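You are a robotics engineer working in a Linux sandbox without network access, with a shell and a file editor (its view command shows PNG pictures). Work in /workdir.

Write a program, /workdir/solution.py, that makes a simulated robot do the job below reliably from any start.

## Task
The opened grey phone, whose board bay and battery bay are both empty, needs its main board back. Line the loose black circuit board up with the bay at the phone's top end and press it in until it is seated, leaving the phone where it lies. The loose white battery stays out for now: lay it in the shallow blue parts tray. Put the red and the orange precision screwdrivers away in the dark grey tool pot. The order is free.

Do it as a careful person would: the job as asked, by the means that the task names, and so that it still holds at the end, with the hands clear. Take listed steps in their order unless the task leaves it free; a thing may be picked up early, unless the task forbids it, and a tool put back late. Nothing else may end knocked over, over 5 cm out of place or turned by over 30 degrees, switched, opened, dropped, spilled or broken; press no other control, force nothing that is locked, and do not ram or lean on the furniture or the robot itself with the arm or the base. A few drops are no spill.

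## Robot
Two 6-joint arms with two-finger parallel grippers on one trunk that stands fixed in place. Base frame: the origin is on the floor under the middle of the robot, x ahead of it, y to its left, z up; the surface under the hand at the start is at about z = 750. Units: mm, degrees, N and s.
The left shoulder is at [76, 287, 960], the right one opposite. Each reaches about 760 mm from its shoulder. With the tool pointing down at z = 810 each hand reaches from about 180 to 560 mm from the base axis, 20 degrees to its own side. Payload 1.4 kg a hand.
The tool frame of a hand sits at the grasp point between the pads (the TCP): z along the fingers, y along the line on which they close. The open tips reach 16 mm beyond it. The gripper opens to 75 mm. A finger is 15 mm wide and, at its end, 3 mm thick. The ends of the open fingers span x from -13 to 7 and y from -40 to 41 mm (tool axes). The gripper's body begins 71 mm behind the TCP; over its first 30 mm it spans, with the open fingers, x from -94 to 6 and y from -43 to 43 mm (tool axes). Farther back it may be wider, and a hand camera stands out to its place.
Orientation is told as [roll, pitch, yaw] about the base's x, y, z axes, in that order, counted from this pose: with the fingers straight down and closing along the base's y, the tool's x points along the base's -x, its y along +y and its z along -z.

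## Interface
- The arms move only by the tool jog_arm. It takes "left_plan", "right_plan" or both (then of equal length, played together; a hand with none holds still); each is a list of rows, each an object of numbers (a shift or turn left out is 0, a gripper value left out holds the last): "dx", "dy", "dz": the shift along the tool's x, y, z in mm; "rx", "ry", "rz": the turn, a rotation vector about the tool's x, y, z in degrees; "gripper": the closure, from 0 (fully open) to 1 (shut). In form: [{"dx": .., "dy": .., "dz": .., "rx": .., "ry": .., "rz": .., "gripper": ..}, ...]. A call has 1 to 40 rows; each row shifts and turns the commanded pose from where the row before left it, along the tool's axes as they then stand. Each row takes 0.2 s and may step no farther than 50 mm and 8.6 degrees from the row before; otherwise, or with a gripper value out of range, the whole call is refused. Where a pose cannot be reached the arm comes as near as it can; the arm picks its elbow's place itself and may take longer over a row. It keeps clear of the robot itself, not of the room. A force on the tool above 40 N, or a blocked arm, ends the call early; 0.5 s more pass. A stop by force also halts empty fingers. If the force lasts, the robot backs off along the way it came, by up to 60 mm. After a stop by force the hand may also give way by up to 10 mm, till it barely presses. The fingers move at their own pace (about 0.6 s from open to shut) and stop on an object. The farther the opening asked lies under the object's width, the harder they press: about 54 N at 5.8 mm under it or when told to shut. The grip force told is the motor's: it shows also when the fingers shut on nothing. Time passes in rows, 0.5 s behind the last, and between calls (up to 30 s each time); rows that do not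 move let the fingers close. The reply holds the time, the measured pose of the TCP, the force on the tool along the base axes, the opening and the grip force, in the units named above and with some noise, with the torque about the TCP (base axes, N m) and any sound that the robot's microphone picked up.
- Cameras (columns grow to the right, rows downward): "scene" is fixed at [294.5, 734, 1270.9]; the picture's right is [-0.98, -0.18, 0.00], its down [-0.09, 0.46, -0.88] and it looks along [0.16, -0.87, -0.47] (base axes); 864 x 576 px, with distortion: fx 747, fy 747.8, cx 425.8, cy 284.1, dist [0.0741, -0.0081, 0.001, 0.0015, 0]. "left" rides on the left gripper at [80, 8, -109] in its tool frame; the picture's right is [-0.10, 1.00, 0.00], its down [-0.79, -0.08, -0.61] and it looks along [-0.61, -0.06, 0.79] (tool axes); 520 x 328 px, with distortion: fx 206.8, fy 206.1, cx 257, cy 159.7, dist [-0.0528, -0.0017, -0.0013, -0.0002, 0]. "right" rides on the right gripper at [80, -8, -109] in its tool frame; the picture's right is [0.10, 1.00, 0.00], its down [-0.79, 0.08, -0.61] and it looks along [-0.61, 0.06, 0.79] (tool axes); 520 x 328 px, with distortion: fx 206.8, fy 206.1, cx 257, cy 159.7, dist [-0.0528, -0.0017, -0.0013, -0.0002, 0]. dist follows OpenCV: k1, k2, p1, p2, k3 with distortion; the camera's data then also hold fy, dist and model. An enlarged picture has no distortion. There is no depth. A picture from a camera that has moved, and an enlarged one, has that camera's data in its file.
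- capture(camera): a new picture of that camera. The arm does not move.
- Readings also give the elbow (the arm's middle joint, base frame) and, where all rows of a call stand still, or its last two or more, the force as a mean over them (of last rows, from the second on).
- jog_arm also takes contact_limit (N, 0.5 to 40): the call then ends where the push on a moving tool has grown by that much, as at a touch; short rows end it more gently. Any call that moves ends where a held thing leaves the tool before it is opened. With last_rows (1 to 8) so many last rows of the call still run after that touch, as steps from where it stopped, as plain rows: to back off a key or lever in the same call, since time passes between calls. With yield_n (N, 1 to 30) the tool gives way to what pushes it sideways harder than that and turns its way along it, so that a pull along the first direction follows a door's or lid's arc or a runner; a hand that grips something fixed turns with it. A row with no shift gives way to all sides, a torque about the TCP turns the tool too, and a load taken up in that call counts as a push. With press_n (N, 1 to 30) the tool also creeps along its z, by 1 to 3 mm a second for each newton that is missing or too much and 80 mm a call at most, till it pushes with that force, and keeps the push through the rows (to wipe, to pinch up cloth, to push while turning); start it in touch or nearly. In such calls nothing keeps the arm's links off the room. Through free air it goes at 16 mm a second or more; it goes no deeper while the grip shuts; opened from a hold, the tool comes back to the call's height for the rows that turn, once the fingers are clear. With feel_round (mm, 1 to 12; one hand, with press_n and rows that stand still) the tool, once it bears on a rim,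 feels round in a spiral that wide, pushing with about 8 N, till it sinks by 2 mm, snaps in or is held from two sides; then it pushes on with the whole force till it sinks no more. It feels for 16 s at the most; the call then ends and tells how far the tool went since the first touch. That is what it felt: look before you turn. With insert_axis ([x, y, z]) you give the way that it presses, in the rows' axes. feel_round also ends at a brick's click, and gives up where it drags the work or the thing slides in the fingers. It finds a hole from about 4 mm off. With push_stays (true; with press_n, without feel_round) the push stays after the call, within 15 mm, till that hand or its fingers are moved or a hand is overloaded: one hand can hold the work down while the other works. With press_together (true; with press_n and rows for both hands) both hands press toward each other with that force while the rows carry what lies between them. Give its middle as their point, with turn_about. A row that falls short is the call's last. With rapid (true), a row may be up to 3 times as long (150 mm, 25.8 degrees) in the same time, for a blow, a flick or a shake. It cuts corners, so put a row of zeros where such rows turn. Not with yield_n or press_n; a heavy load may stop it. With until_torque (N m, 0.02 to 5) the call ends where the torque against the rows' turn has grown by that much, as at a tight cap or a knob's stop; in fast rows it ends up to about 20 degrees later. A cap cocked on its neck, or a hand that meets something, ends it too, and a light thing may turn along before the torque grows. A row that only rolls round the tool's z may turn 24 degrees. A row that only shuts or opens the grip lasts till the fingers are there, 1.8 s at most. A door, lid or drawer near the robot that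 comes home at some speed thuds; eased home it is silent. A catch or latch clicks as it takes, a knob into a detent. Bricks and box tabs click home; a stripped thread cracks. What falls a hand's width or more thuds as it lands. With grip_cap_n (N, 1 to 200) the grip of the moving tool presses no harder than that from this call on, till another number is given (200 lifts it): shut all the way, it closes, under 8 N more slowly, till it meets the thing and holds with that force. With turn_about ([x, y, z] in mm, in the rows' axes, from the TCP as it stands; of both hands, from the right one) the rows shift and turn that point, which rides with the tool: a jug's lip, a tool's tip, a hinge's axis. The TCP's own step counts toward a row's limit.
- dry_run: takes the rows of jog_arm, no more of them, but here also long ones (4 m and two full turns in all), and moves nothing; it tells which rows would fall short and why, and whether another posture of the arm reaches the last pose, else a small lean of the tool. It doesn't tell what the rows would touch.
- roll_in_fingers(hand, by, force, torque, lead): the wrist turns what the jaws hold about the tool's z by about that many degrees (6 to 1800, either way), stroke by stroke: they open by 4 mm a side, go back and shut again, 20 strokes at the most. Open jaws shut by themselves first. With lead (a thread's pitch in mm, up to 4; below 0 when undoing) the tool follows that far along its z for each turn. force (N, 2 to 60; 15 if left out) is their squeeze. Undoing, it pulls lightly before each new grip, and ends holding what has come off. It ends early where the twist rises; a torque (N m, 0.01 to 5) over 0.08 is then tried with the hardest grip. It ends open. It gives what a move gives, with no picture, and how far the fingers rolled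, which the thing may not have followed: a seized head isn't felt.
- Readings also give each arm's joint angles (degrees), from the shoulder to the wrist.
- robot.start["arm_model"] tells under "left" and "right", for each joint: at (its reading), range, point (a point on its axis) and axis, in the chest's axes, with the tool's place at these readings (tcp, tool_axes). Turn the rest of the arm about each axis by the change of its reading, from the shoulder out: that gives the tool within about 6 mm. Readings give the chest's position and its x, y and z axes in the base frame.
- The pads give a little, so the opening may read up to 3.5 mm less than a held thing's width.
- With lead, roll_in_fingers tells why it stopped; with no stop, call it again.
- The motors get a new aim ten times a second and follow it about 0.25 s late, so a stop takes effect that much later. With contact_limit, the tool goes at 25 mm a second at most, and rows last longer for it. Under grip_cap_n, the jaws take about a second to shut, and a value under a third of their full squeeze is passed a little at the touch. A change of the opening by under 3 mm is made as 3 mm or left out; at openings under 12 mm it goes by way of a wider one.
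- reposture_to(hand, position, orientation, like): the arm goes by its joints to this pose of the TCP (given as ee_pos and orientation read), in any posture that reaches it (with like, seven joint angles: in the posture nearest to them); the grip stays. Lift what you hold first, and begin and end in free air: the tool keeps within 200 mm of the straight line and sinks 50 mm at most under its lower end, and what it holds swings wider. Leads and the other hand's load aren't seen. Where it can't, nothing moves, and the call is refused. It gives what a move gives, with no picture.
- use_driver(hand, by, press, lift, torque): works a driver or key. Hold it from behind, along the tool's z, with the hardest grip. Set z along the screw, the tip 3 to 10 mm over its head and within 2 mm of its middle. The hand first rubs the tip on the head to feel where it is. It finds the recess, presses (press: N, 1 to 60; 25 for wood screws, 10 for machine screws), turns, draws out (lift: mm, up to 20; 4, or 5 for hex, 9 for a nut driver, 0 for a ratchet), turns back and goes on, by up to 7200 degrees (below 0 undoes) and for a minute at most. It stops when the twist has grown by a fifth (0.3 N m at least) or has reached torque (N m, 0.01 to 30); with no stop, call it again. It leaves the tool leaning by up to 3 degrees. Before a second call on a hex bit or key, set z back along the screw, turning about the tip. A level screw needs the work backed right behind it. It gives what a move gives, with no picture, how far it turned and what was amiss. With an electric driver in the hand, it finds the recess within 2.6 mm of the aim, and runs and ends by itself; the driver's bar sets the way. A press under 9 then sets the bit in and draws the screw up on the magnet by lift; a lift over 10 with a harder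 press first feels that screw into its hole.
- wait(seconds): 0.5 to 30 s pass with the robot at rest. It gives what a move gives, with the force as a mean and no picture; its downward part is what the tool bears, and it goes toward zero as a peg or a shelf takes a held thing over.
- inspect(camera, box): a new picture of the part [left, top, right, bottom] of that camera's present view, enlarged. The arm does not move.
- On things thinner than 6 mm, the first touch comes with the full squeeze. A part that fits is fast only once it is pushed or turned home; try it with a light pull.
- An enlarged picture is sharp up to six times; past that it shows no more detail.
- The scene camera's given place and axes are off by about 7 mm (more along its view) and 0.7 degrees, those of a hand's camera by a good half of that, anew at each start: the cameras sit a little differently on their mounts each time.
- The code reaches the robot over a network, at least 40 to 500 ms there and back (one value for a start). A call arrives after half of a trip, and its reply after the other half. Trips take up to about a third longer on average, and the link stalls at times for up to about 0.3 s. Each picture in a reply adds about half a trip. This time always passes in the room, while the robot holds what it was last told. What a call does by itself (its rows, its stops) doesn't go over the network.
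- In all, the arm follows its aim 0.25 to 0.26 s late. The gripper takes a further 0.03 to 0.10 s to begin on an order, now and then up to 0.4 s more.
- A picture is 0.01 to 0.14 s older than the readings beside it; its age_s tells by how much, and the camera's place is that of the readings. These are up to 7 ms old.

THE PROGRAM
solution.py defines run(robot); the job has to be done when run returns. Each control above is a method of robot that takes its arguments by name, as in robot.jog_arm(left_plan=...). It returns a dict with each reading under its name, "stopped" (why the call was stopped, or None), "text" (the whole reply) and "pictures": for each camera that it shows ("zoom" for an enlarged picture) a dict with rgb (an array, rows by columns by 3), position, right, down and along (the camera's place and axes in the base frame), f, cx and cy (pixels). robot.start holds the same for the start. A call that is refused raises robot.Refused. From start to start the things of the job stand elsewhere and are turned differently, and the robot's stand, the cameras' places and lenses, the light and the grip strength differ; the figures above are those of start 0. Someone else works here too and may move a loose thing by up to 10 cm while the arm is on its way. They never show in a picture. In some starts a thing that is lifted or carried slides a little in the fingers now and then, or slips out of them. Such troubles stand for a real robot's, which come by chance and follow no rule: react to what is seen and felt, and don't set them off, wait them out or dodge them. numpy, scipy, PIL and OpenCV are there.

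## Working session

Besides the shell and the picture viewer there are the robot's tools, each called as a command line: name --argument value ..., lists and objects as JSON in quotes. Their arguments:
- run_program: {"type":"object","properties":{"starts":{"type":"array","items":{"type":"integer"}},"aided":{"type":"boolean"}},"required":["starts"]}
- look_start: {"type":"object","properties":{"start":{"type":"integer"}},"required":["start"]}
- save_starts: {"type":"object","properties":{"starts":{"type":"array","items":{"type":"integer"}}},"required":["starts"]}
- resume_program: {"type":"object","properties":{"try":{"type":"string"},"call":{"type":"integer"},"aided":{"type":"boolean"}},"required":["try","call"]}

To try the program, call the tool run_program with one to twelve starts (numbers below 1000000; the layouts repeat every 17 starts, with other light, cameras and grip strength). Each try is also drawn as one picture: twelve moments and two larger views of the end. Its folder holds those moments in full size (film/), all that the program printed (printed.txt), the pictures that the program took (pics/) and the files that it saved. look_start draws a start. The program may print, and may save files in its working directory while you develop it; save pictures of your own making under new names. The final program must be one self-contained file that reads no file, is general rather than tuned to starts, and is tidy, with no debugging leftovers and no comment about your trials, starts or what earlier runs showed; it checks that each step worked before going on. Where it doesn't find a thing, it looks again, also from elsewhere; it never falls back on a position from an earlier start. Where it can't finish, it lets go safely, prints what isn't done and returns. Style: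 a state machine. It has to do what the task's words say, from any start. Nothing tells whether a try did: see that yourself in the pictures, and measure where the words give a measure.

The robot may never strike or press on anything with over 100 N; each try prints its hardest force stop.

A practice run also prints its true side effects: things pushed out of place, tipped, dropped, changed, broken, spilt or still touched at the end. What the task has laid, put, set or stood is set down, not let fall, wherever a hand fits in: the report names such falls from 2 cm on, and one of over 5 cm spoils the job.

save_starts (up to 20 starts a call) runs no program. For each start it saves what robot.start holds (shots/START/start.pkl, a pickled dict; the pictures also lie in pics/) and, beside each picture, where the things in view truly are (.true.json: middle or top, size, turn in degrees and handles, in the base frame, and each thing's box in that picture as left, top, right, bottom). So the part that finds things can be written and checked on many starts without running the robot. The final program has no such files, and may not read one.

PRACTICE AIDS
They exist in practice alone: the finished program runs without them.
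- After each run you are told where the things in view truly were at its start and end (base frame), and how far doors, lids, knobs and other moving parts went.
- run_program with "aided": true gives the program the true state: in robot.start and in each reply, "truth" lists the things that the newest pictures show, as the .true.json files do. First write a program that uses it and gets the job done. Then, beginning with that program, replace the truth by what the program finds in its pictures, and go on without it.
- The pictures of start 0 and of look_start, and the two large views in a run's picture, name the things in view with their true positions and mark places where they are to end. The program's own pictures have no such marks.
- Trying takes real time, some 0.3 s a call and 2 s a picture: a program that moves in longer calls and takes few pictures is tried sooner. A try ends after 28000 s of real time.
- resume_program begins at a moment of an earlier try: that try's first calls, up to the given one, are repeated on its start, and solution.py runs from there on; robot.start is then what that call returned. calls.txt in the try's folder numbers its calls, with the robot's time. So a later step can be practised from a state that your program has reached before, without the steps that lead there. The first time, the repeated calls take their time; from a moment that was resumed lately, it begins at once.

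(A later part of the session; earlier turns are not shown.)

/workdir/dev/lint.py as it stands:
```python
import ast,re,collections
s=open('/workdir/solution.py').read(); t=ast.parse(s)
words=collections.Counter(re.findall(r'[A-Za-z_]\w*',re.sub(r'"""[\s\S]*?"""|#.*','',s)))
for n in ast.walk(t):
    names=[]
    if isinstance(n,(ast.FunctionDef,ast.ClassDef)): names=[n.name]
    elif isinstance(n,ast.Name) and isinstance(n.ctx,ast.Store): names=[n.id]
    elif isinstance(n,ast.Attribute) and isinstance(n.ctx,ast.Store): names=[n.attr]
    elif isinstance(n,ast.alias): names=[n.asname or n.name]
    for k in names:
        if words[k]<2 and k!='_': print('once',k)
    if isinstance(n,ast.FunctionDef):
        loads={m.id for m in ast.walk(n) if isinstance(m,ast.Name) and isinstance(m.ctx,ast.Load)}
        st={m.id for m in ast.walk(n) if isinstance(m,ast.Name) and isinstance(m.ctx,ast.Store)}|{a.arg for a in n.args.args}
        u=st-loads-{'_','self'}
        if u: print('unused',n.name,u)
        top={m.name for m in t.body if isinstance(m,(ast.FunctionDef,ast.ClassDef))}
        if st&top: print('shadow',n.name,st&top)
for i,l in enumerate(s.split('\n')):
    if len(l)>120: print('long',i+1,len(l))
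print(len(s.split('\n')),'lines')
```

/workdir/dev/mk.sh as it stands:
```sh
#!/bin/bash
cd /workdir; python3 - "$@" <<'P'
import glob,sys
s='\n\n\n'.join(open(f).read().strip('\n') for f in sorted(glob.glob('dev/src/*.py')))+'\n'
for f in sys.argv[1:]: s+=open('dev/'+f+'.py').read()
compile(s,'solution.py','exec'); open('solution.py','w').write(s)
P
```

run_program --starts '[421,404,411,410]' --aided true

```text
start 421: the program ran to its end; ended at 355 s after 280 calls; force stops 0; side effects: none; picture: runs/049_start421/film.png
truly, at the start (base frame, mm): red precision screwdriver middle [399.0, 206.0, 754.0], turned -90.0 degrees; grey tool pot middle [596.0, 254.0, 790.0], turned -74.0 degrees; orange precision screwdriver middle [514.0, -71.0, 755.0], turned -8.0 degrees; white phone battery middle [530.0, -149.0, 752.0], turned 0.0 degrees; blue parts tray top [407.0, -206.0, 752.0], turned -44.0 degrees; opened grey phone middle [332.0, -30.0, 753.0], turned -90.0 degrees; loudspeaker module middle [268.0, -50.0, 754.0], turned -90.0 degrees; blue parts tray middle [407.0, -206.0, 758.0], turned -40.0 degrees; blue bottle cap middle [638.0, 379.0, 1061.0], turned -50.0 degrees; black main board middle [519.0, 110.0, 752.0], turned -90.0 degrees; large water bottle middle [638.0, 379.0, 907.0], turned -50.0 degrees
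truly, at the end (base frame, mm): red precision screwdriver middle [598.0, 249.0, 796.0], turned 153.0 degrees; grey tool pot middle [597.0, 255.0, 790.0], turned -73.0 degrees; orange precision screwdriver middle [605.0, 255.0, 798.0], turned -149.0 degrees; white phone battery middle [406.0, -209.0, 756.0], turned -130.0 degrees; blue parts tray top [406.0, -207.0, 752.0], turned -44.0 degrees; opened grey phone middle [331.0, -30.0, 753.0], turned -88.0 degrees; blue parts tray middle [406.0, -207.0, 758.0], turned -40.0 degrees
truly, parts that move: clear swing hood turns from 0 (shut) to 72 (open) degrees: -0 at the start, -0 to -0 on the way, -0 at the end; watch bracelet end turns from 0 (shut) to 100 (open) degrees: -0 at the start, -0 to -0 on the way, -0 at the end
the main board has snapped into its bay
the red screwdriver stands in the pot
the orange screwdriver stands in the pot
the battery lies flat in the tray
all is done

start 404: the program ran to its end; ended at 456 s after 328 calls; force stops 0; side effects: none; picture: runs/049_start404/film.png
truly, at the start (base frame, mm): red precision screwdriver middle [399.0, 206.0, 754.0], turned -90.0 degrees; grey tool pot middle [596.0, 254.0, 790.0], turned -74.0 degrees; orange precision screwdriver middle [514.0, -71.0, 755.0], turned -8.0 degrees; white phone battery middle [530.0, -149.0, 752.0], turned 0.0 degrees; blue parts tray top [407.0, -206.0, 752.0], turned -44.0 degrees; opened grey phone middle [332.0, -30.0, 753.0], turned -90.0 degrees; loudspeaker module middle [268.0, -50.0, 754.0], turned -90.0 degrees; blue parts tray middle [407.0, -206.0, 758.0], turned -40.0 degrees; blue bottle cap middle [638.0, 379.0, 1061.0], turned -50.0 degrees; large water bottle middle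 [638.0, 379.0, 907.0], turned -50.0 degrees; black main board middle [519.0, 110.0, 752.0], turned -90.0 degrees
truly, at the end (base frame, mm): red precision screwdriver middle [600.0, 256.0, 796.0], turned -109.0 degrees; grey tool pot middle [598.0, 254.0, 790.0], turned -74.0 degrees; orange precision screwdriver middle [594.0, 260.0, 799.0], turned -2.0 degrees; white phone battery middle [407.0, -208.0, 756.0], turned -130.0 degrees; blue parts tray top [407.0, -206.0, 752.0], turned -43.0 degrees; opened grey phone middle [331.0, -30.0, 753.0], turned -90.0 degrees
truly, parts that move: clear swing hood turns from 0 (shut) to 72 (open) degrees: -0 at the start, -0 to -0 on the way, -0 at the end; watch bracelet end turns from 0 (shut) to 100 (open) degrees: -0 at the start, -0 to -0 on the way, -0 at the end; grey phone power key slides from 0 (shut) to 1 (open) mm: -0 at the start, -0 to -0 on the way, -0 at the end
the main board has snapped into its bay
the red screwdriver stands in the pot
take: stopped in row 6 (right hand): the held thing left the tool; the commanded pose is now the measured one
the orange screwdriver stands in the pot
lay_in_tray: stopped in row 10 (right hand): the held thing left the tool; the commanded pose is now the measured one
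lay_in_tray: stopped in row 18 (right hand): the held thing left the tool; the commanded pose is now the measured one
the battery lies flat in the tray
all is done

start 411: the program ran to its end; ended at 345 s after 274 calls; force stops 0; side effects: none; picture: runs/049_start411/film.png
truly, at the start (base frame, mm): red precision screwdriver middle [299.0, 306.0, 754.0], turned -90.0 degrees; grey tool pot middle [485.0, 334.0, 790.0], turned 55.0 degrees; orange precision screwdriver middle [414.0, 30.0, 755.0], turned -8.0 degrees; white phone battery middle [430.0, -49.0, 752.0], turned 0.0 degrees; blue parts tray top [399.0, -137.0, 752.0], turned -4.0 degrees; opened grey phone middle [232.0, 70.0, 753.0], turned -90.0 degrees; black head mount plate middle [524.0, -294.0, 758.0], turned -86.0 degrees; short side strap middle [522.0, -259.0, 757.0]; blue parts tray middle [399.0, -137.0, 758.0], turned 0.0 degrees; black head strap middle [568.0, -296.0, 759.0]; light blue taped cable middle [536.0, -453.0, 713.0]; black main board middle [419.0, 210.0, 752.0], turned -90.0 degrees; purple back cover middle [665.0, -214.0, 758.0], turned 89.0 degrees; dark blue phone middle [664.0, -205.0, 754.0], turned 90.0 degrees; loudspeaker module middle [168.0, 50.0, 754.0], turned -90.0 degrees; green main board middle [616.0, -100.0, 755.0], turned 112.0 degrees
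truly, at the end (base frame, mm): red precision screwdriver middle [490.0, 329.0, 796.0], turned -109.0 degrees; grey tool pot middle [487.0, 334.0, 790.0], turned 55.0 degrees; orange precision screwdriver middle [487.0, 342.0, 796.0], turned -99.0 degrees; white phone battery middle [398.0, -141.0, 756.0], turned -91.0 degrees; blue parts tray top [398.0, -139.0, 752.0], turned -5.0 degrees; opened grey phone middle [232.0, 70.0, 753.0], turned -90.0 degrees; blue bottle cap middle [538.0, 479.0, 1061.0], turned -50.0 degrees; large water bottle middle [538.0, 479.0, 907.0], turned -50.0 degrees; light blue taped cable middle [536.0, -453.0, 713.0]
truly, parts that move: watch bracelet end turns from 0 (shut) to 100 (open) degrees: -0 at the start, -0 to -0 on the way, -0 at the end; clear swing hood turns from 0 (shut) to 72 (open) degrees: -0 at the start, -0 to -0 on the way, -0 at the end; black phone power key slides from 0 (shut) to 1 (open) mm: -0 at the start, -0 to -0 on the way, -0 at the end
line_up: stopped in row 10 (left hand): the held thing left the tool; the commanded pose is now the measured one
the main board has snapped into its bay
the red screwdriver stands in the pot
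the orange screwdriver stands in the pot
the battery lies flat in the tray
all is done

start 410: the program ran to its end; ended at 526 s after 389 calls; force stops 0; side effects: none; picture: runs/049_start410/film.png
truly, at the start (base frame, mm): red precision screwdriver middle [399.0, 256.0, 754.0], turned -90.0 degrees; grey tool pot middle [604.0, 237.0, 790.0], turned 45.0 degrees; orange precision screwdriver middle [514.0, -21.0, 755.0], turned -8.0 degrees; white phone battery middle [530.0, -99.0, 752.0], turned 0.0 degrees; blue parts tray top [423.0, -151.0, 752.0], turned 99.0 degrees; opened grey phone middle [332.0, 20.0, 753.0], turned -90.0 degrees; loudspeaker module middle [268.0, 0.0, 754.0], turned -90.0 degrees; blue parts tray middle [423.0, -151.0, 758.0], turned 103.0 degrees; black main board middle [519.0, 160.0, 752.0], turned -90.0 degrees; blue bottle cap middle [638.0, 429.0, 1061.0], turned -50.0 degrees
truly, at the end (base frame, mm): red precision screwdriver middle [610.0, 240.0, 796.0], turned 160.0 degrees; grey tool pot middle [608.0, 237.0, 790.0], turned 45.0 degrees; orange precision screwdriver middle [609.0, 229.0, 796.0], turned -155.0 degrees; white phone battery middle [422.0, -148.0, 756.0], turned 13.0 degrees; blue parts tray top [423.0, -151.0, 752.0], turned 99.0 degrees; opened grey phone middle [332.0, 20.0, 753.0], turned -90.0 degrees; blue bottle cap middle [638.0, 429.0, 1061.0], turned -50.0 degrees; large water bottle middle [638.0, 429.0, 907.0], turned -50.0 degrees
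truly, parts that move: clear swing hood turns from 0 (shut) to 72 (open) degrees: -0 at the start, -0 to -0 on the way, -0 at the end; grey phone power key slides from 0 (shut) to 1 (open) mm: -0 at the start, -0 to -0 on the way, -0 at the end; watch bracelet end turns from 0 (shut) to 100 (open) degrees: -0 at the start, -0 to -0 on the way, -0 at the end
line_up: stopped in row 11 (left hand): the held thing left the tool; the commanded pose is now the measured one
the main board has snapped into its bay
the red screwdriver stands in the pot
the orange screwdriver stands in the pot
lay_in_tray: stopped in row 7 (right hand): the held thing left the tool; the commanded pose is now the measured one
take: stopped in row 6 (right hand): the held thing left the tool; the commanded pose is now the measured one
the battery lies flat in the tray
all is done
```

```bash
cd /workdir; dev/mk.sh; python3 dev/lint.py; grep -c "DEV ONLY" solution.py; cat dev/src/20_parts.py
```

```text
unused support {'score'}
unused edges {'eye'}
unused features {'grain'}
2013 lines
0
# ---------------------------------------------------------------- what the things look like

MAT = (88, 98, 118)
COLOUR_AXES = np.array([[0.2, 0.2, 0.2], [1.0, -1.0, 0.0], [0.5, 0.5, -1.0]], np.float32)


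def tones(rgb):
    """Logarithmic brightness and two colour axes; a colour cast only shifts them."""
    return np.log(np.asarray(rgb, np.float32) + 14) @ COLOUR_AXES.T


@dataclass
class Contour:
    """Points on edges, the edges' directions, the colour step from right to left of each, and how
    far the real edges may lie from them."""
    points: np.ndarray
    along: np.ndarray
    steps: np.ndarray
    slack: float = 0.35


def colour_step(inside, outside):
    inside, outside = np.asarray(inside, float), np.asarray(outside, float)
    return (inside - outside) @ COLOUR_AXES.T / ((inside + outside).mean(-1, keepdims=True) / 2 + 14)


def outline(x0, x1, y0, y1, radius, spacing):
    """Evenly spaced points, anticlockwise round a rounded rectangle, and their directions."""
    corners = ((x1 - radius, y1 - radius), (x0 + radius, y1 - radius),
               (x0 + radius, y0 + radius), (x1 - radius, y0 + radius))
    arcs = [np.radians(90 * k + np.linspace(0, 90, 7)) for k in range(4)]
    ring = np.vstack([c + radius * np.c_[np.cos(a), np.sin(a)] for c, a in zip(corners, arcs)])
    ring = np.vstack([ring, ring[:1]])
    length = np.r_[0, np.cumsum(norm(np.diff(ring, axis=0), axis=1))]
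    count = max(10, int(length[-1] / spacing))

    def at(shift):
        s = ((np.arange(count) + 0.5) * length[-1] / count + shift) % length[-1]
        return np.c_[np.interp(s, length, ring[:, 0]), np.interp(s, length, ring[:, 1])]

    along = at(0.2) - at(-0.2)
    return at(0.0), along / norm(along, axis=1, keepdims=True)


class Part:
    """A thing as coloured patches (x0, x1, y0, y1, corner radius, height, colour, sharp), seen
    from above and painted in their order. The first patch or `box` gives its outline. `level` is
    the height of what is seen, `top` that of the thing, and `grain` the size of telling detail.
    A match must score LIKELY in a whole view to earn a close look, and there KNOWN at the thing's
    last place or NEW elsewhere; then the share SUPPORT of its edges must be found."""

    FINE, MARGIN, REACH, GROUND = 0.2, 6, 4, MAT
    LIKELY, KNOWN, NEW, SUPPORT = 0.12, 0.15, 0.4, 0.6
    YAWS, STRETCHES = np.arange(0, 360, 6), (1.0,)

    def __init__(self, name, patches, level, top, grain, spacing=1.5, box=None):
        self.name, self.level, self.top, self.grain = name, level, top, grain
        box = np.array(box or patches[0][:4], float).reshape(2, 2)
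        self.middle, self.half = box.mean(1), np.diff(box).ravel() / 2
        self.radius = float(norm(self.half))
        self.size = 2 * (self.half + self.MARGIN)
        self.paint = np.full((*np.round(self.size / self.FINE).astype(int), 3), self.GROUND, np.uint8)
        owner = np.full(self.paint.shape[:2], -1, np.int16)
        for k, patch in enumerate(patches):
            ring = np.round(self.cell(outline(*patch[:5], self.FINE)[0])[:, ::-1]).astype(np.int32)
            cv2.fillPoly(self.paint, [ring], patch[6])
            cv2.fillPoly(owner, [ring], k)
        points, along, steps = [], [], []
        for k, patch in enumerate(patches):
            ring, way = outline(*patch[:5], spacing)
            inner, outer = (tuple(np.round(self.cell(ring + s * way[:, ::-1] * (-1, 1))).astype(int).T)
                            for s in (0.5, -0.5))
            step = colour_step(self.paint[inner], self.paint[outer])
            keep = (owner[inner] == k) & (owner[outer] < k) & (norm(step, axis=1) > 0.1) & patch[7]
            points.append(np.c_[ring, np.full(len(ring), patch[5])][keep])
            along.append(np.c_[way, np.zeros(len(way))][keep])
            steps.append(step[keep])
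        self.contour = Contour(np.vstack(points), np.vstack(along), np.vstack(steps))

    def cell(self, points):
        return (points - self.middle + self.size / 2) / self.FINE - 0.5

    def features(self, rgb, grain):
        """What is compared between the template and a picture, both seen from above."""
        image = tones(rgb)
        image[..., 0] -= 0.6 * cv2.GaussianBlur(image[..., 0], (0, 0), 12 / grain)
        return image

    def template(self, grain):
        rows, columns = np.round(self.size / grain).astype(int)
        small = cv2.resize(self.paint, (columns, rows), interpolation=cv2.INTER_AREA)
        return self.features(cv2.GaussianBlur(small.astype(np.float32), (0, 0), 0.8), grain)

    def support(self, score):
        """The share of the edges that must be found after a match with this score."""
        return self.SUPPORT

    def edges(self, eye):
        """The contour as it is seen from this point of the thing's frame."""
        return self.contour

    def centre(self, pose):
        return apply(pose, (*self.middle, self.level))

    def corners(self, margin=0.0, height=0.0):
        return np.array([(*(self.middle + (self.half + margin) * signs), height)
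                         for signs in ((-1, -1), (1, -1), (1, 1), (-1, 1))])

    def block(self):
        return np.vstack([self.corners(0.5, 0), self.corners(0.5, min(self.top, 9))])

    def border(self, margin=0.0):
        corners = self.corners(margin)
        return np.vstack([line(a, b, 8) for a, b in zip(corners, np.roll(corners, 1, 0))])

    def distance(self, pose, points):
        """Level distance of points from the thing's outline, 0 inside it."""
        local = apply(inv(pose), points)[:, :2]
        return norm(np.maximum(np.abs(local - self.middle) - self.half, 0), axis=1)


class Battery(Part):
    """Known by the purple band beside its white, as white alone is common."""

    KNOWN, NEW, SUPPORT = 0.2, 0.48, 0.55

    def features(self, rgb, grain):
        _, red, yellow = np.moveaxis(tones(rgb), -1, 0)
        purple = np.clip(np.minimum(red + 0.05, red / 4 - yellow / 2), 0, 0.2)
        return np.dstack([super().features(rgb, grain)[..., 0], 4 * purple])


class Tray(Part):
    """Known by its blue, which isn't violet. On the sides that face the camera its outline is its foot."""

    MARGIN, REACH = 18, 9
    KNOWN, NEW = 0.2, 0.55
    YAWS = np.arange(0, 180, 6)

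    def features(self, rgb, grain):
        _, red, yellow = np.moveaxis(tones(rgb), -1, 0)
        return np.clip(np.minimum(-5 * (red + yellow) - 1.8, 4 * yellow - 12 * red + 0.5), 0, 1)[..., None]

    def support(self, score):
        """The foot may be lost in shadow, so a clear match needs fewer edges."""
        return 0.42 if score > 0.68 else self.SUPPORT

    def edges(self, eye):
        points = self.contour.points.copy()
        outward = self.contour.along[:, 1::-1] * (1, -1)
        points[((eye - points)[:, :2] * outward).sum(1) > 0, 2] = 0
        return replace(self.contour, points=points, slack=0.9)


class Wall(Part):
    """The space of a tray's wall alone."""

    def distance(self, pose, points):
        inside = (self.half - 5 - np.abs(apply(inv(pose), points)[:, :2])).min(1)
        return np.maximum(super().distance(pose, points), inside)


class Driver(Part):
    """A screwdriver, known by its handle's hue. Its x runs from the cap's end to the tip."""

    KNOWN = NEW = 0.45
    HANDLE = np.array([(8.5, 3.7), (15, 3.2), (22, 2.9), (35, 3.8), (58, 3.8), (67.5, 2.0)])

    def __init__(self, name, colour):
        super().__init__(name, [(8.5, 67, -3.5, 3.5, 1, 4.5, colour, True)],
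                         level=4.5, top=11, grain=1.5, box=(0, 102, -5.5, 5.5))
        self.hue = tones(colour)[1:]

    def tint(self, rgb):
        """How much of the handle's colour each pixel has, and whether its hue is the handle's."""
        colours = tones(rgb)[..., 1:] / (self.hue @ self.hue)
        along, across = colours @ self.hue, colours @ (self.hue[::-1] * (1, -1))
        return along, np.abs(across) < 0.3 * along + 0.05

    def features(self, rgb, grain):
        along, alike = self.tint(rgb)
        ground = cv2.morphologyEx(along, cv2.MORPH_OPEN, np.ones((int(14 / grain),) * 2))
        return np.float32(alike * np.clip((along - np.maximum(ground, 0)) / 0.35 - 0.45, 0, 1))[..., None]


class Round(Part):
    """An upright tube, known by its thin, lighter rim."""

    GROUND = (42, 42, 45)
    LIKELY, NEW, SUPPORT = 0.24, 0.2, 0.5
    YAWS, STRETCHES = (0,), (0.88, 0.92, 0.96, 1.0, 1.04, 1.08, 1.12)
    WALL = 4.0

    def features(self, rgb, grain):
        light = tones(rgb)[..., 0]
        return np.clip(light - cv2.GaussianBlur(light, (0, 0), 3 / grain), -0.06, 0.06)[..., None]

    def rings(self, *heights):
        ring = outline(*np.outer(self.half + 3, (-1, 1)).ravel(), self.half[0] + 3, 18)[0]
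        return np.array([(x, y, z) for x, y in ring for z in heights])

    def distance(self, pose, points):
        out = norm(np.asarray(points)[:, :2] - pose[:2, 3], axis=1) - self.half[0]
        return np.maximum(np.maximum(out, -out - self.WALL), 0)


class Column(Round):
    """A round space that the hands keep out of."""

    WALL = np.inf


def disc(x, y, radius, height, colour):
    return (x - radius, x + radius, y - radius, y + radius, radius, height, colour, True)


def plates(height, colour, *boxes):
    return [(*box, 0.2, height, colour, True) for box in boxes]


GOLD, BRASS, COPPER, STEEL = (200, 170, 100), (150, 130, 80), (210, 140, 95), (175, 180, 180)
DARK, FRAME, FLOOR, WHITE, PURPLE = (42, 44, 48), (62, 65, 68), (140, 145, 150), (215, 215, 218), (100, 75, 150)

# The board's and the phone's x run toward the phone's top; the phone's origin is its bay's middle.
BOARD = Part("main board", [
    (-23, 23, -33.4, 33.4, 5, 0.3, (50, 58, 72), True),
    *plates(1.3, STEEL, (-15.9, 2.2, -25.9, -10.9), (-17.4, -4.3, -9.7, 7.4), (-11.9, 1.1, 8.7, 25.7)),
    *plates(2.3, COPPER, (-11.9, 1.6, -24.7, -12.3), (-8, 0.4, 9.6, 22.9)),
    *plates(1.2, STEEL, (-13.8, -4.7, -31.7, -27.1), (-1, 5.3, -30.9, -25.7), (-9.9, -0.8, 26.8, 31.4),
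            (13.2, 20.4, -14.8, -8.2), (15.8, 20.5, -24.9, -16.9)),
    *plates(1.8, BRASS, (-21.2, -18.2, -26.3, -18.7), (-21.4, -18.9, -7.9, 5.6), (-20.9, -18.4, 16.8, 26.4),
            (-16, -13.5, 14.3, 22.9), (7.8, 10.4, -25.8, -18.1)),
    (2.6, 5.7, 9.7, 25.2, 0.3, 1.2, STEEL, False),
    (6.7, 18.2, 7.5, 27.6, 2, 3.2, (130, 135, 140), False),
    *[disc(12.8, y, 2.5, 3.3, DARK) for y in (12.75, 22)],
    *[disc(x, y, 1.95, 1, GOLD) for x, y in ((-20.1, -13.05), (-20.1, 12.75), (8.7, -29.85), (5.7, 29.65))],
], level=1.5, top=4, grain=2.0)

PHONE = Part("phone", [
    (-126.5, 25.7, -36, 36, 9, 5, FRAME, False),
    (-102, 23.6, -33.7, 33.7, 4, 3, FLOOR, False),
    (-101.4, -27.15, -30.6, 30.2, 1, 3, (172, 178, 178), True),
    *plates(3.5, FRAME, (-25.25, -23.9, -33.6, 33.6)),
    *plates(3, (55, 55, 57), (-102, -25.7, 1.35, 14.3)),
    *plates(5.5, (165, 90, 45), (-26.4, -24.15, 1.8, 13.8)),
    (-14.8, 1.2, -17.2, 8.85, 1, 3, (190, 150, 142), True),
    (7.1, 19, 6.85, 28.7, 1, 3, DARK, True),
    (14.55, 21.5, -8.55, 4.2, 1, 3, DARK, True),
    (-123, -105, 5, 33, 2, 4, (45, 90, 65), False),
    (-122, -106, -8.5, 2, 0.3, 5, (190, 120, 65), False),
    (-113, -106, -4, 5, 0.3, 6, WHITE, False),
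    *[disc(x, y, 1.78, 3, GOLD) for x, y in
      ((-20.65, -14.1), (-20.65, 12.8), (16.1, -29), (8.25, 9.85), (9.15, 30.6))],
], level=3.5, top=6, grain=3.0)

BATTERY = Battery("battery", [
    (-28, 31, -36.3, 36.3, 2, 4, WHITE, True),
    (-30.4, -19.6, -36.3, 36.3, 0.5, 4, PURPLE, True),
    (-28, -22, -18, 18, 0.5, 4, (150, 135, 180), False),
    (-11, 23, 10, 18.5, 0.5, 4, (165, 155, 190), False),
    (-14, 26, 26, 32, 0.5, 4, (135, 135, 138), False),
], level=4, top=4, grain=2.5, spacing=2.0, box=(-31, 31, -36.3, 36.3))

RED = Driver("red screwdriver", (140, 22, 26))
ORANGE = Driver("orange screwdriver", (175, 110, 22))
TRAY = Tray("tray", [(-60, 60, -47.2, 47.2, 5, 16, (35, 100, 175), True)], level=12, top=16, grain=4.0, spacing=3.0)
TRAY_WALL = Wall("tray's wall", [(-60, 60, -47.2, 47.2, 5, 16, DARK, True)], level=12, top=16, grain=4.0)
POT = Round("tool pot", [disc(0, 0, 35, 80, (72, 74, 82)), disc(0, 0, 31.5, 80, DARK)],
            level=80, top=80, grain=1.6, spacing=3.0)
BOTTLE = Column("bottle", [disc(0, 0, 55, 0, WHITE)], level=162, top=325, grain=4.0)
POTTED = Column("screwdrivers in the pot", [disc(0, 0, 48, 0, WHITE)], level=80, top=112, grain=4.0)
DRIVERS = (RED, ORANGE)
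TRAY_FLOOR, POT_FLOOR, BAY_FLOOR = 2.0, 7.0, 4.5


def room(points, things):
    """How far these points stay from all the things, given as {part: pose}."""
    return min((np.hypot(part.distance(pose, points), np.maximum(points[:, 2] - TABLE - part.top, 0)).min()
                for part, pose in things.items()), default=np.inf)
```

```bash
cd /workdir; cat dev/src/30_vision.py
```

```text
# ---------------------------------------------------------------- pictures

class Picture:
    """A picture with its lens. `pose` is the camera's; `hidden` marks what the hand covers."""

    def __init__(self, data):
        self.rgb = np.asarray(data["rgb"], np.float32)
        self.focal = np.array([data["f"], data.get("fy", data["f"])], float)
        self.centre = np.array([data["cx"], data["cy"]], float)
        self.dist = np.array(data.get("dist", np.zeros(5)), float)
        self.pose = from_axes(data["position"], [data[k] for k in ("right", "down", "along")])
        self.hidden = np.zeros(self.rgb.shape[:2], np.uint8)
        self.size = np.array(self.hidden.shape[::-1])

    def pixels(self, points):
        """Pixels of points given in the camera's frame."""
        flat = np.clip(points[..., :2] / np.maximum(points[..., 2:], 1.0), -1.8, 1.8)
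        x, y, r2 = flat[..., 0], flat[..., 1], (flat ** 2).sum(-1)
        k1, k2, p1, p2, k3 = self.dist
        gain = 1 + r2 * (k1 + r2 * (k2 + r2 * k3))
        bent = np.stack([x * gain + 2 * p1 * x * y + p2 * (r2 + 2 * x * x),
                         y * gain + p1 * (r2 + 2 * y * y) + 2 * p2 * x * y], -1)
        return bent * self.focal + self.centre

    def project(self, points):
        return self.pixels(apply(inv(self.pose), points))

    def shows(self, pixels, border=2):
        inside = ((pixels >= border) & (pixels < self.size - border)).all(-1)
        cells = np.where(inside[..., None], pixels, 0).astype(int)
        return inside & (self.hidden[cells[..., 1], cells[..., 0]] == 0)

    def box(self, pixels):
        """The part of the view, of the view's own shape, that holds these pixels."""
        half = np.clip((np.ptp(pixels, axis=0) / self.size).max(), 1 / 6, 0.9) * self.size / 2
        middle = np.clip((pixels.min(0) + pixels.max(0)) / 2, half, self.size - half)
        return [int(round(edge)) for edge in np.r_[middle - half, middle + half]]

    def hide(self, points):
        """Marks the hull of points, given in the camera's frame, as covered."""
        hull = cv2.convexHull(np.round(self.pixels(points)).astype(np.int32))
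        cv2.fillConvexPoly(self.hidden, hull, 1)

    def covered_by(self, points):
        """A copy in which the hull of these points of the base frame is hidden too."""
        other = copy.copy(self)
        other.hidden = self.hidden.copy()
        if len(points):
            other.hide(apply(inv(self.pose), points))
        return other

    def sample(self, pixels, rgb=None):
        return cv2.remap(self.rgb if rgb is None else rgb, pixels.astype(np.float32), None,
                         cv2.INTER_LINEAR, borderMode=cv2.BORDER_REPLICATE)

    def plan(self, centre, radius, grain, height):
        """The level plane at this height seen from above (rows along x), and where it shows."""
        ticks = np.arange(-int(radius / grain), int(radius / grain) + 1) * grain
        x, y = np.meshgrid(centre[0] + ticks, centre[1] + ticks, indexing="ij")
        pixels = self.project(np.stack([x, y, np.full_like(x, TABLE + height)], -1))
        detail = grain * self.focal[0] / norm(self.pose[:3, 3] - (*centre, TABLE + height))
        rgb = cv2.GaussianBlur(self.rgb, (0, 0), max(0.5, 0.5 * detail))
        return self.sample(pixels, rgb), self.shows(pixels)

    def on_level(self, pixels, height):
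        """Where the rays of these pixels meet a level plane."""
        lens = np.array([[self.focal[0], 0, self.centre[0]], [0, self.focal[1], self.centre[1]], [0, 0, 1]])
        flat = cv2.undistortPoints(np.array(pixels, float).reshape(-1, 1, 2), lens, self.dist)[:, 0]
        rays = np.c_[flat, np.ones(len(flat))] @ self.pose[:3, :3].T
        return self.pose[:3, 3] + rays * (TABLE + height - self.pose[2, 3]) / np.minimum(rays[:, 2:], -0.01)


def peaks(scores, count, spread):
    """The highest places of a score map, at least `spread` cells apart."""
    scores = scores.copy()
    for _ in range(count):
        row, column = np.unravel_index(np.argmax(scores), scores.shape)
        yield float(scores[row, column]), row, column
        cv2.circle(scores, (int(column), int(row)), int(spread), -1.0, -1)


def match(part, picture, centre, radius, grain, yaws, count=1):
    """The best (score, pose) for a part whose middle lies within `radius` of `centre`. Where
    several are asked for, their middles have to show. Stretches allow for a wrong camera tilt."""
    rgb, shown = picture.plan(centre, radius + part.radius + part.MARGIN + 2, grain, part.level)
    if shown.sum() < 50:
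        return []
    rgb[~shown] = np.median(rgb[shown], axis=0)
    plan, model = part.features(rgb, grain), part.template(grain)
    plan[~shown] = model.mean((0, 1))
    model -= model.mean((0, 1))
    size, cells = plan.shape[0], model.shape[0] * model.shape[1]
    middle = (size - 1) / 2
    best, best_yaw = np.full((size, size), -1, np.float32), np.zeros((size, size), np.float32)
    away = (centre - picture.pose[:2, 3])[::-1] / norm(centre - picture.pose[:2, 3])
    for yaw, stretch in itertools.product(yaws, part.STRETCHES):
        shape = rigid(turn=(0, 0, yaw))[:2, :2] @ (stretch * (np.eye(2) + (stretch - 1) * np.outer(away, away)))
        spin = np.c_[shape, middle * (1 - shape.sum(1))]
        turned = cv2.warpAffine(plan, spin, (size, size), borderMode=cv2.BORDER_REPLICATE)
        product = cv2.matchTemplate(turned, model, cv2.TM_CCORR)
        sums, squares = (cv2.boxFilter(image, -1, model.shape[1::-1], anchor=(0, 0), normalize=False)
                         [:product.shape[0], :product.shape[1]] for image in (turned, turned ** 2))
        spread = np.atleast_3d(squares - sums ** 2 / cells).sum(-1)
        score = 2 * product / (spread + (model ** 2).sum())
        spin[:, 2] -= (np.array(model.shape[1::-1]) - 1) / 2
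        score = cv2.warpAffine(score, spin, (size, size), borderValue=-1,
                               flags=cv2.INTER_LINEAR | cv2.WARP_INVERSE_MAP)
        best_yaw[score > best] = yaw
        best = np.maximum(best, score)
    if count > 1:
        best[~shown] = -1
    return [(score, lying(centre[0] + (row - middle) * grain, centre[1] + (column - middle) * grain,
                          best_yaw[row, column]) @ rigid((*-part.middle, 0)))
            for score, row, column in peaks(best, count, part.radius / grain)]


def find_edges(picture, pixels, normals, steps, reach):
    """How far along its normal each edge truly lies, and whether it was found."""
    ticks = np.arange(-np.ceil(reach) - 2, np.ceil(reach) + 2.1, 0.5)
    probes = pixels[:, None] + ticks[:, None] * normals[:, None]
    sideways = normals[:, None, ::-1] * (1, -1)
    rgb = sum(picture.sample(probes + k * sideways) for k in (-1.2, 0, 1.2)) / 3
    level = cv2.blur(rgb.mean(-1), (13, 1)) + 14
    rgb = cv2.GaussianBlur(rgb, (7, 1), 1.2)
    size = norm(steps, axis=1, keepdims=True)
    fall = np.einsum("ntc,nc->nt", (rgb[:, :-4] - rgb[:, 4:]) @ COLOUR_AXES.T, steps / size) / level[:, 2:-2]
    ticks, inner = ticks[3:-3], fall[:, 1:-1]
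    crest = (inner >= fall[:, :-2]) & (inner >= fall[:, 2:])
    merit = crest * np.minimum(inner, size) * (1 - 0.5 * (ticks / (reach + 1)) ** 2)
    rows, at = np.arange(len(pixels)), merit.argmax(1)
    before, top, after = (fall[rows, at + k] for k in range(3))
    shift = 0.25 * (before - after) / np.minimum(before - 2 * top + after, -1e-6)
    found = crest[rows, at] & (top > np.maximum(0.12 * size[:, 0], 0.025))
    return ticks[at] + np.clip(shift, -0.5, 0.5), found


@dataclass
class Fit:
    values: np.ndarray
    covariance: np.ndarray
    support: float
    shown: float

    def sound(self, least):
        return self.support > least and self.shown > 0.25


def fit_contour(picture, contour, place, covariance, reach):
    """Fits the values v of place(v), the thing's pose in the camera's frame, to the picture's
    edges. `covariance` is that of v beforehand. Strong edges are first sought within `reach` mm;
    faint ones join once the fit is close."""
    weight = np.linalg.cholesky(inv(covariance)).T
    values = np.zeros(len(covariance))
    scale = picture.focal[0] / np.median(apply(place(values), contour.points)[:, 2])
    strong = norm(contour.steps, axis=1) > 0.2
    for span in np.geomspace(max(reach * scale, 2.5), 2.0, 7):
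        pose = place(values)
        pixels = picture.pixels(apply(pose, contour.points))
        way = picture.pixels(apply(pose, contour.points + 0.3 * contour.along)) - pixels
        normals = way[:, ::-1] * (-1, 1) / np.maximum(norm(way, axis=1, keepdims=True), 1e-9)
        shown = picture.shows(pixels)
        offsets, found = find_edges(picture, pixels, normals, contour.steps, span)
        use = shown & found & (strong | (span < max(1.3 * scale, 3.1)))
        if use.sum() < 12:
            return Fit(values, covariance, 0.0, float(shown.mean()))
        targets = pixels[use] + offsets[use, None] * normals[use]
        noise = max(0.6, (contour.slack - 0.35) * scale) * np.sqrt(max(use.sum() / 40, 1))

        def misses(v):
            return ((picture.pixels(apply(place(v), contour.points[use])) - targets) * normals[use]).sum(1)

        def residuals(v):
            miss = misses(v)
            return np.r_[miss / np.sqrt(1 + (3 * miss / span) ** 2) / noise, weight @ v]

        result = least_squares(residuals, values, x_scale=np.sqrt(np.diag(covariance)), max_nfev=8)
        values = result.x
    close = np.abs(misses(values)) < max(1.2, contour.slack * scale)
    return Fit(values, inv(result.jac.T @ result.jac), close.sum() / shown.sum(), float(shown.mean()))


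def pinpoint(part, picture, guesses, radius, yaws, spread, least):
    """Finds a part that is off the table, near one of the guesses, in all six freedoms; None if it
    isn't there."""
    best = None
    for guess in guesses:
        frame = guess @ inv(lying(0, 0, 0))
        local = copy.copy(picture)
        local.pose = inv(frame) @ picture.pose
        for _, pose in match(part, local, part.middle, radius, 0.6 * part.grain, yaws):
            fit = fit_contour(local, part.contour, lambda v: inv(local.pose) @ pose @ rigid(v[:3], v[3:]),
                              np.diag(np.square(spread)), 4)
            if fit.sound(least):
                best, least = frame @ pose @ rigid(fit.values[:3], fit.values[3:]), fit.support + 0.04
    return best


def find_propped(part, picture, flat):
    """Finds a part that seems to lie at `flat`, but may lie higher or lean on something."""
    ray, spread = part.centre(flat) - picture.pose[:3, 3], (3, 3, 4, 6, 6, 4)
    props = ((2, 0, 0), (8, 0, 0), (16, 0, 0), (9, 14, 0), (9, -14, 0), (9, 0, 14), (9, 0, -14))
    guesses = [rigid(ray * height / ray[2]) @ flat @ rigid(turn=(*tilt, 0)) for height, *tilt in props]
    pose = pinpoint(part, picture, guesses, 8, (-4, 0, 4), spread, 0.5)
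    return pose if pose is None else pinpoint(part, picture, [pose], 4, (0,), spread, 0.5)


def strip(driver, picture, pose):
    """The picture along a screwdriver's axis, equally far past both ends of its handle: the x of
    the rows, the y of the columns, where the handle is, and what shows. Yellow is not a handle's colour."""
    x, y = driver.HANDLE[[0, -1], 0].mean() + np.arange(-64, 64.1, 0.5), np.arange(-12, 12.1, 0.5)
    pixels = picture.project(apply(pose, np.stack(np.broadcast_arrays(x[:, None], y, driver.level), -1)))
    rgb = picture.sample(pixels, cv2.GaussianBlur(picture.rgb, (0, 0), 0.8))
    ground = cv2.blur(np.median(rgb.mean(-1), axis=1)[:, None], (1, 7))
    rgb_lit = rgb * np.clip(70 / (ground[..., None] + 2), 1, 4)
    along, alike = driver.tint(rgb_lit)
    shown = picture.shows(pixels)
    along *= alike & shown
    deep = along > max(0.3, 0.6 * np.percentile(along, 98))
    if not deep.any():
        return x, y, deep, shown
    chroma, redness = np.ptp(rgb, axis=-1), tones(rgb_lit)[..., 1]
    glints = (along > 0.25) & (chroma > 0.8 * np.median(chroma[deep]))
    mask = (deep | glints) & (redness > 0.45 * np.percentile(redness[deep], 75))
    mask = cv2.morphologyEx(np.uint8(mask), cv2.MORPH_CLOSE, np.ones((5, 7)))
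    _, labels = cv2.connectedComponents(cv2.morphologyEx(mask, cv2.MORPH_OPEN, np.ones((17, 1))))
    areas = np.bincount(labels.ravel(), labels.ravel() > 0)
    handle = areas[labels] > max(100, 0.4 * areas.max())
    yellowish = handle.any() and np.median(redness[handle]) - np.median(redness) / 3 < 0.265
    return x, y, handle & (not yellowish), shown


def trace(driver, picture, pose):
    """Corrects a screwdriver's pose by its handle's axis and visible ends; None if it isn't there."""
    start, end = driver.HANDLE[[0, -1], 0]
    for _ in range(3):
        x, y, handle, shown = strip(driver, picture, pose)
        widths = handle.sum(1) / 2
        rows = np.flatnonzero(widths >= 2)
        whole = rows[shown[rows][:, np.abs(y) < 5].all(1)]
        if len(whole) < 36:
            return None
        middles = handle[whole] @ y / (2 * widths[whole])
        slope, offset = np.polyfit(x[whole], middles, 1)
        shifts = [x[row] - place for row, way, place in ((rows[0], -4, start), (rows[-1], 4, end))
                  if 0 <= row + way < len(x) and shown[row + way, np.abs(y) < 3].all()]
        if not shifts:
            return None
        pose = pose @ rigid((0, offset, 0), (0, 0, heading((1, slope)))) @ rigid((np.mean(shifts), 0, 0))
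    straight = np.std(middles - slope * x[whole] - offset) < 0.75 and 3 < np.median(widths[whole]) < 12
    unbroken = np.mean(((widths >= 2) | ~shown[:, np.abs(y) < 3].all(1))[rows[0]:rows[-1]]) > 0.75
    eye = (inv(pose) @ picture.pose)[:3, 3]
    behind_cap = 22 + 3 * abs((eye[0] - x.mean()) / eye[2])
    return pose if straight and unbroken and -behind_cap < shifts[-1] - shifts[0] < 12 else None


def right_way_round(driver, picture, pose, guess):
    """The pose or its reverse, by the handle's waist and taper; where they don't show, by `guess`."""
    x, y, handle, shown = strip(driver, picture, pose)
    radii, model = handle.sum(1) / 4, np.interp(x, *driver.HANDLE.T)
    known = shown[:, np.abs(y) < 5].all(1) & (np.abs(x - x.mean()) < 27.5)
    uneven = (model - model[::-1]) * known * known[::-1]
    likeness = (radii - radii[::-1]) @ uneven / max(uneven @ uneven, 5) + 0.3 * pose[:3, 0] @ guess[:3, 0]
    return pose if likeness > 0 else pose @ rigid((2 * x.mean(), 0, 0), (0, 0, 180))


def rim_support(picture, pose, spread):
    """The share of the pot's rim that a fit from this pose finds."""
    return fit_contour(picture, POT.contour, lambda v: inv(picture.pose) @ pose @ rigid(v[:3], (*v[3:], 0)),
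                       np.diag(np.square(spread)), POT.REACH).support


def on_rim(picture, pose):
    """The pose near this one from which a fit doesn't mix up the two edges of the pot's rim."""
    starts = [pose @ rigid((x, y, 0)) for x, y in ((0, 0), (2.5, 0), (-2.5, 0), (0, 2.5), (0, -2.5))]
    return max(starts, key=lambda start: rim_support(picture, start, (15, 15, 4, 1.5, 1.5)))


def find_pot(picture, near):
    """The pot's pose in a picture of the fixed camera, up to 12 cm from `near`, or None."""
    return next((pose for score, pose in match(POT, picture, near[:2, 3], 120, POT.grain, POT.YAWS, 2)
                 if score > POT.LIKELY and rim_support(picture, pose, (20, 20, 10, 1, 1)) > 0.58), None)


def find_bottle(picture):
    """The bottle's pose, by the green band on its blue label, or None."""
    colours = tones(cv2.GaussianBlur(picture.rgb, (0, 0), 0.7))
    cold = (colours[..., 1] < -0.3) & (picture.hidden == 0)
    near_blue = cv2.dilate(np.uint8(cold & (colours[..., 2] < -0.45)), np.ones((7, 7))) > 0
    _, labels = cv2.connectedComponents(np.uint8(cold & (colours[..., 2] > -0.1)))
    for label, seam in Counter(labels[near_blue & (labels > 0)]).most_common(3):
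        band = picture.on_level(np.argwhere(labels == label)[:, ::-1], BOTTLE.level)[:, :2]
        away = np.median(band, axis=0) - picture.pose[:2, 3]
        width = np.ptp(band @ (away[::-1] * (1, -1))) / norm(away)
        if seam > 15 and 45 < width < 120:
            return lying(*(np.median(band, axis=0) + 36 * away / norm(away)), 0)
    return None
```

```bash
cd /workdir; cat dev/src/50_plan.py
```

```text
# ---------------------------------------------------------------- planning

HOMES = {BOARD: PHONE, RED: POT, ORANGE: POT, BATTERY: TRAY}
HOVER = 42.0
WAIST = 23.0
HARDEST_PUSH = 37


@dataclass
class Grasp:
    """A pinch from above, with the fingertips round the point (along, across, up) of the part."""
    cost: float
    along: float
    yaw: float
    lean: float
    roll: float
    width: float
    opening: float
    across: float = 0.0
    up: float = 0.0

    def tool(self, pose, height=0.0):
        """The tool's pose for the part at this pose."""
        toe = TIP + (0.45 * min(self.lean, 12), 0, 0)
        pivot = pose @ rigid((self.along, self.across, self.up + height + 4.5), (0, 0, self.yaw))
        return pivot @ rigid(turn=(self.roll, 0, 0)) @ rigid((0, 0, -4.5)) @ pointing(lean=self.lean) @ rigid(-toe)


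def grasps(part):
    """The ways to take a part, best first. A screwdriver goes into the pot tip first, held at its
    waist; the other grasps serve to lay it elsewhere. The board is taken by its edges, or else by
    its camera block."""
    if part in DRIVERS:
        places = ((0, WAIST, 180, 7), (0.2, 44, 0, 7), (0.4, WAIST, 0, 7), (0.4, 44, 180, 7),
                  (4, 57, 180, 7), (4, 14, 0, 7), (7, 86, 180, 3))
        found = [Grasp(cost + lean / 10 + (roll / 10) ** 2, along, yaw, lean, roll, width, 26 - abs(roll) / 4)
                 for cost, along, yaw, width in places
                 for lean in (0, 7, 14, 22, 30, 38) for roll in (0, -8, 8, -15, 15, -20, 20, -25, 25)]
    else:
        edges = {BOARD: ((0, 0, 64.5), (0.5, 180, 64.5), (2, 90, 44), (2, 270, 44)),
                 BATTERY: ((0, 90, 61.5), (0, 270, 61.5))}[part]
        block = ((2.7, 0, 18), (2.7, 180, 18), (4.2, 90, 9.5), (4.2, 270, 9.5)) * (part is BOARD)
        found = [Grasp(cost, 0, yaw, 0, 0, width, min(width + 14, WIDEST)) for cost, yaw, width in edges]
        found += [Grasp(cost, 12.45, yaw, 0, 0, width, width + 10, 17.55, 2.0) for cost, yaw, width in block]
        found = [replace(grasp, cost=grasp.cost + max(lean / 10, -lean / 2), lean=lean)
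                 for grasp in found for lean in (0, 7, 14, 20, 26, -8)]
    return sorted(found, key=lambda grasp: grasp.cost)


def without(things, *parts):
    return {part: pose for part, pose in things.items() if part not in parts}


def over(base, part, pose, things):
    """Whether the middle of a part at this pose is over another thing."""
    return base in things and base.distance(things[base], [part.centre(pose)])[0] == 0


def fits(tool, opening, things):
    """Whether the hand has room at this pose."""
    tips, body = (apply(tool, points) for points in hand_points(opening))
    tall = {part: pose for part, pose in things.items() if part.top > 50}
    return (room(tips, things) > 1.5 and room(tips, tall) > 12 and room(body, things) > 12
            and body[:, 2].min() > TABLE + 12 and off_trunk(tool))


def workable(arm, grasp, pose, things):
    """Whether the arm can take or lay a part at this pose."""
    tool = grasp.tool(pose)
    return fits(tool, grasp.opening, things) and arm.reaches(raised(tool, HOVER), tool)


def view_of(arm, point, things, load, leans, distances=(210, 280, 360), yaw=None):
    """A tool pose from which the camera sees this point clear of the fingers and their load."""
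    straight = heading(point - arm.shoulder)
    asides = (0.33, -0.33) if len(load) else (0,)
    options = itertools.product(distances, (0, 25, -25), leans, asides)
    for distance, turn, lean, aside in sorted(options, key=lambda way: way[0] / 16 + abs(way[1]) / 6 + way[2]):
        turned = pointing((straight if yaw is None else yaw) + turn, lean)
        tool = rigid(point - distance * apply(turned, (-0.3, aside, 0.93))) @ turned @ rigid(-arm.mount[:3, 3])
        points = apply(tool, np.vstack([*hand_points(arm.width), load]))
        if fits(tool, arm.width, things) and room(points, things) > 20 and arm.reaches(tool):
            return tool
    raise Setback("there is no place to look from")


def into_pot(arm, held, things, aside=0.0):
    """Three tool poses that take a screwdriver, `held` in the tool's frame, from over the pot down
    to its floor, or None. The driver slants so that the hand stays over the rim."""
    low, high = sorted(apply(held, [(0, 0, 4.5), (102, 0, 4.5)]), key=lambda end: -end[0])
    held_lean = heading((low[0] - high[0], high[2] - low[2]))
    pot, others = things[POT], without(things, POT, POTTED)
    hand = np.vstack(hand_points(18))
    options = []
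    for turn, slope in itertools.product((0, 12, -12, 24, -24, 36, -36, 50, -50), (60, 66, 72)):
        yaw = heading(pot[:3, 3] - arm.shoulder) + turn
        back = (102 - WAIST) * np.cos(np.radians(slope)) / 2 + 2

        def tool(back, height):
            return (lying(*pot[:2, 3], yaw) @ rigid((-back, aside, height)) @ pointing(lean=held_lean + slope)
                    @ rigid(-low))

        drop = next((drop for drop in range(4, 30)
                     if room(apply(tool(back, POT_FLOOR + drop), hand), {POT: pot}) > 3), None)
        if drop is not None:
            poses = [tool(11, POT.top + 32), tool(11, POT.top - 25), tool(back, POT_FLOOR + drop)]
            spare = min(room(apply(pose, hand), {p: at for p, at in others.items() if p.top > 50}) for pose in poses)
            if fits(poses[-1], 18, others):
                cost = abs(turn) / 25 + abs(slope - 65) / 10 + max(drop - 12, 0) / 4 + max(45 - spare, 0) / 8
                options.append((cost, poses))
    return next((poses for _, poses in sorted(options, key=lambda option: option[0]) if arm.reaches(*poses)), None)


def into_tray(arm, grasp, things):
    """The battery's pose in the tray that suits this grasp, or None."""
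    poses = [things[TRAY] @ rigid((0, 0, TRAY_FLOOR), (0, 0, yaw)) for yaw in (90, 270)]
    poses.sort(key=lambda pose: grasp.tool(pose)[:3, 0] @ arm.outward(pose))
    return next((pose for pose in poses if workable(arm, grasp, pose, without(things, BATTERY, TRAY))), None)


def fingertips_at(point, yaw, lean):
    """The tool's pose with the shut fingertips on a point."""
    return Grasp(0, 0, yaw, lean, 0, 0, 0).tool(rigid(point))


def onto_board(arm, things):
    """A tool pose for the shut fingertips on the board in its bay that bears a hard push."""
    point, others = np.r_[things[BOARD][:2, 3], TABLE + 7.5], without(things, BOARD, PHONE)
    for turn, lean in itertools.product((0, 35, -35, 70, -70), (0, 7, 14, -8, 20, 26)):
        tool = fingertips_at(point, heading(arm.pose[:3, 1]) - 90 + turn, lean)
        if fits(raised(tool, 4), 0, others) and arm.reaches(raised(tool, 20), tool):
            if off_trunk(arm.pose_at(arm.leading(arm.joints_for(tool, arm.seed), (0, 0, -HARDEST_PUSH)))):
                return tool
    raise Setback("the board can't be pressed")


def deliverable(arm, part, grasp, things):
    """Whether the arm can take the part to its home in this grasp, with some reach to spare."""
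    home = HOMES[part]
    things = {**without(things, part), home: rigid(10 * arm.outward(things[home])) @ things[home]}
    if part is BOARD:
        return workable(arm, grasp, raised(things[PHONE], PHONE.top), without(things, PHONE))
    if part is BATTERY:
        return into_tray(arm, grasp, things) is not None
    return grasp.along == WAIST and grasp.yaw == 180 and grasp.lean < 15 and (
        into_pot(arm, inv(replace(grasp, roll=0).tool(np.eye(4))), things) is not None)


@dataclass
class Plan:
    """Which arm takes a part and how; with `stop`, it lays it there to be taken anew."""
    arm: Arm
    grasp: Grasp
    stop: np.ndarray = None


def surroundings(part, things):
    """The things round a part. For one that may lie on the phone or in the tray, the phone is left
    out and the tray is hollow."""
    if not propped(things[part]):
        return without(things, part)
    return {TRAY_WALL if other is TRAY else other: pose for other, pose in without(things, part, PHONE).items()}


def homeward_plans(arms, part, things):
    """The plans by which the part could be taken home, wherever it lay; best first."""
    arms = sorted(arms, key=lambda arm: sum(norm(things[p][:3, 3] - arm.shoulder) for p in (part, HOMES[part])))
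    plans, known = [], {}
    for grasp, arm in itertools.product(grasps(part), arms):
        key = (arm, grasp.along, grasp.yaw, grasp.lean)
        if key not in known:
            known[key] = deliverable(arm, part, grasp, things)
        if known[key]:
            plans.append(Plan(arm, grasp))
    return plans


def workable_plans(plans, pose, things, dearest=np.inf):
    return (plan for plan in plans if plan.grasp.cost <= dearest and workable(plan.arm, plan.grasp, pose, things))


def taking_plans(plans, part, things):
    """The plans that suit the part where it lies. The edges of a propped board give no sure hold."""
    plans = [plan for plan in plans if plan.grasp.up or not (part is BOARD and propped(things[part]))]
    return workable_plans(plans, things[part], surroundings(part, things))


def inland(point, table):
    """How far a point lies within the points `table`, which are known to be on the table."""
    return cv2.pointPolygonTest(cv2.convexHull(np.array(table, np.float32)), tuple(map(float, point[:2])), True)


def free_places(part, things, table, near):
    """Poses for the part on bare table near a point."""
    grid = itertools.product(*(np.arange(low, high, 25) for low, high in zip(np.min(table, 0), np.max(table, 0))))
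    spots = [spot for spot in grid if inland(spot, table) > 25]
    options = [(norm(spot - near[:2]) + abs(turn), spot, turn)
               for spot in spots for turn in (0, 30, -30, 60, -60, 90, -90, 120, -120, 150, -150)]
    for _, spot, turn in sorted(options):
        pose = lying(*spot, yaw_of(things[part]) + turn) @ rigid((*-part.middle, 0))
        if room(apply(pose, part.border()), without(things, part)) > 25:
            yield pose


def staged_plan(arms, part, things, table, homeward):
    """A plan that lays the part where one of the `homeward` plans suits it well."""
    others = without(things, part)
    if POT in others:
        others[POTTED] = others[POT]
    takes = (Plan(arm, grasp) for grasp, arm in itertools.product(grasps(part), arms))
    takes = list(itertools.islice(taking_plans(takes, part, things), 24))
    if not (takes and homeward):
        return None
    near = homeward[0].arm.shoulder + 410 * homeward[0].arm.outward(things[part])
    for stop in itertools.islice(free_places(part, things, table, near), 400):
        easy = workable_plans(homeward, stop, others, homeward[0].grasp.cost + 0.1)
        if any(has_leeway(plan, stop, others) for plan in easy):
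            for take in takes:
                if workable(take.arm, replace(take.grasp, roll=0), stop, others):
                    return replace(take, stop=stop)
    return None


def has_leeway(plan, pose, things):
    """Whether the plan still works for the part a little turned either way."""
    return all(workable(plan.arm, plan.grasp, pose @ rigid(turn=(0, 0, turn)), things) for turn in (-10, 10))


def make_plan(arms, part, things, table):
    homeward = homeward_plans(arms, part, things)
    direct = next(taking_plans(homeward, part, things), None)
    if direct and (direct.grasp.cost < 3.8 or part not in DRIVERS):
        return direct
    return staged_plan(arms, part, things, table, homeward) or direct


def freeing_shifts(arm, part, things, table):
    """Level shifts that bring a part into the arm's easy reach and away from other things, best first.
    A battery that leans inside the tray is best shifted to the tray's middle."""
    options = []
    if part is BATTERY and over(TRAY, part, things[part], things) and gap(things[part], things[TRAY]) > 10:
        options.append((0, (things[TRAY] - things[part])[:3, 3] * (1, 1, 0)))
    for length, turn in itertools.product((30, 60), range(0, 360, 20)):
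        shift = apply(rigid(turn=(0, 0, turn)), length * arm.outward(things[part]))
        pose = rigid(shift) @ things[part]
        spare = room(apply(pose, part.border()) * (1, 1, 0), without(things, part))
        if spare > 4 and inland(part.centre(pose), table) > 0:
            options.append((abs(norm((part.centre(pose) - arm.shoulder)[:2]) - 400) + 3 * max(25 - spare, 0), shift))
    return [shift for _, shift in sorted(options, key=lambda option: option[0])]


def drag_plan(arm, part, things, table):
    """A freeing shift by which the shut fingertips can take a part along, and the tool's pose at
    the start: on top of a flat part, or on the table behind a screwdriver."""
    pose, others = things[part], surroundings(part, things)
    for shift in freeing_shifts(arm, part, things, table)[:12]:
        across = pose[:3, 1] @ shift / norm(shift)
        if part not in DRIVERS:
            points = [part.centre(pose)]
        else:
            points = [apply(pose, (x, -17 * np.sign(across), 0)) for x in (45, 20, 70, 5, 90) if abs(across) > 0.5]
            shift = shift * (1 + 10 / norm(shift))
        for point, turn, lean in itertools.product(points, (0, 40, -40), (*range(0, 43, 7), -8)):
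            tool = fingertips_at(point, heading(arm.outward(pose)) + turn, lean)
            way = [raised(rigid(share * shift) @ tool, 0 if part in DRIVERS else 10) for share in (0, 0.5, 1)]
            if all(fits(stop, 0, others) for stop in way) and arm.reaches(raised(tool, 25), tool, way[-1]):
                return shift, tool
    raise Setback(f"the {part.name} can't be reached")
```

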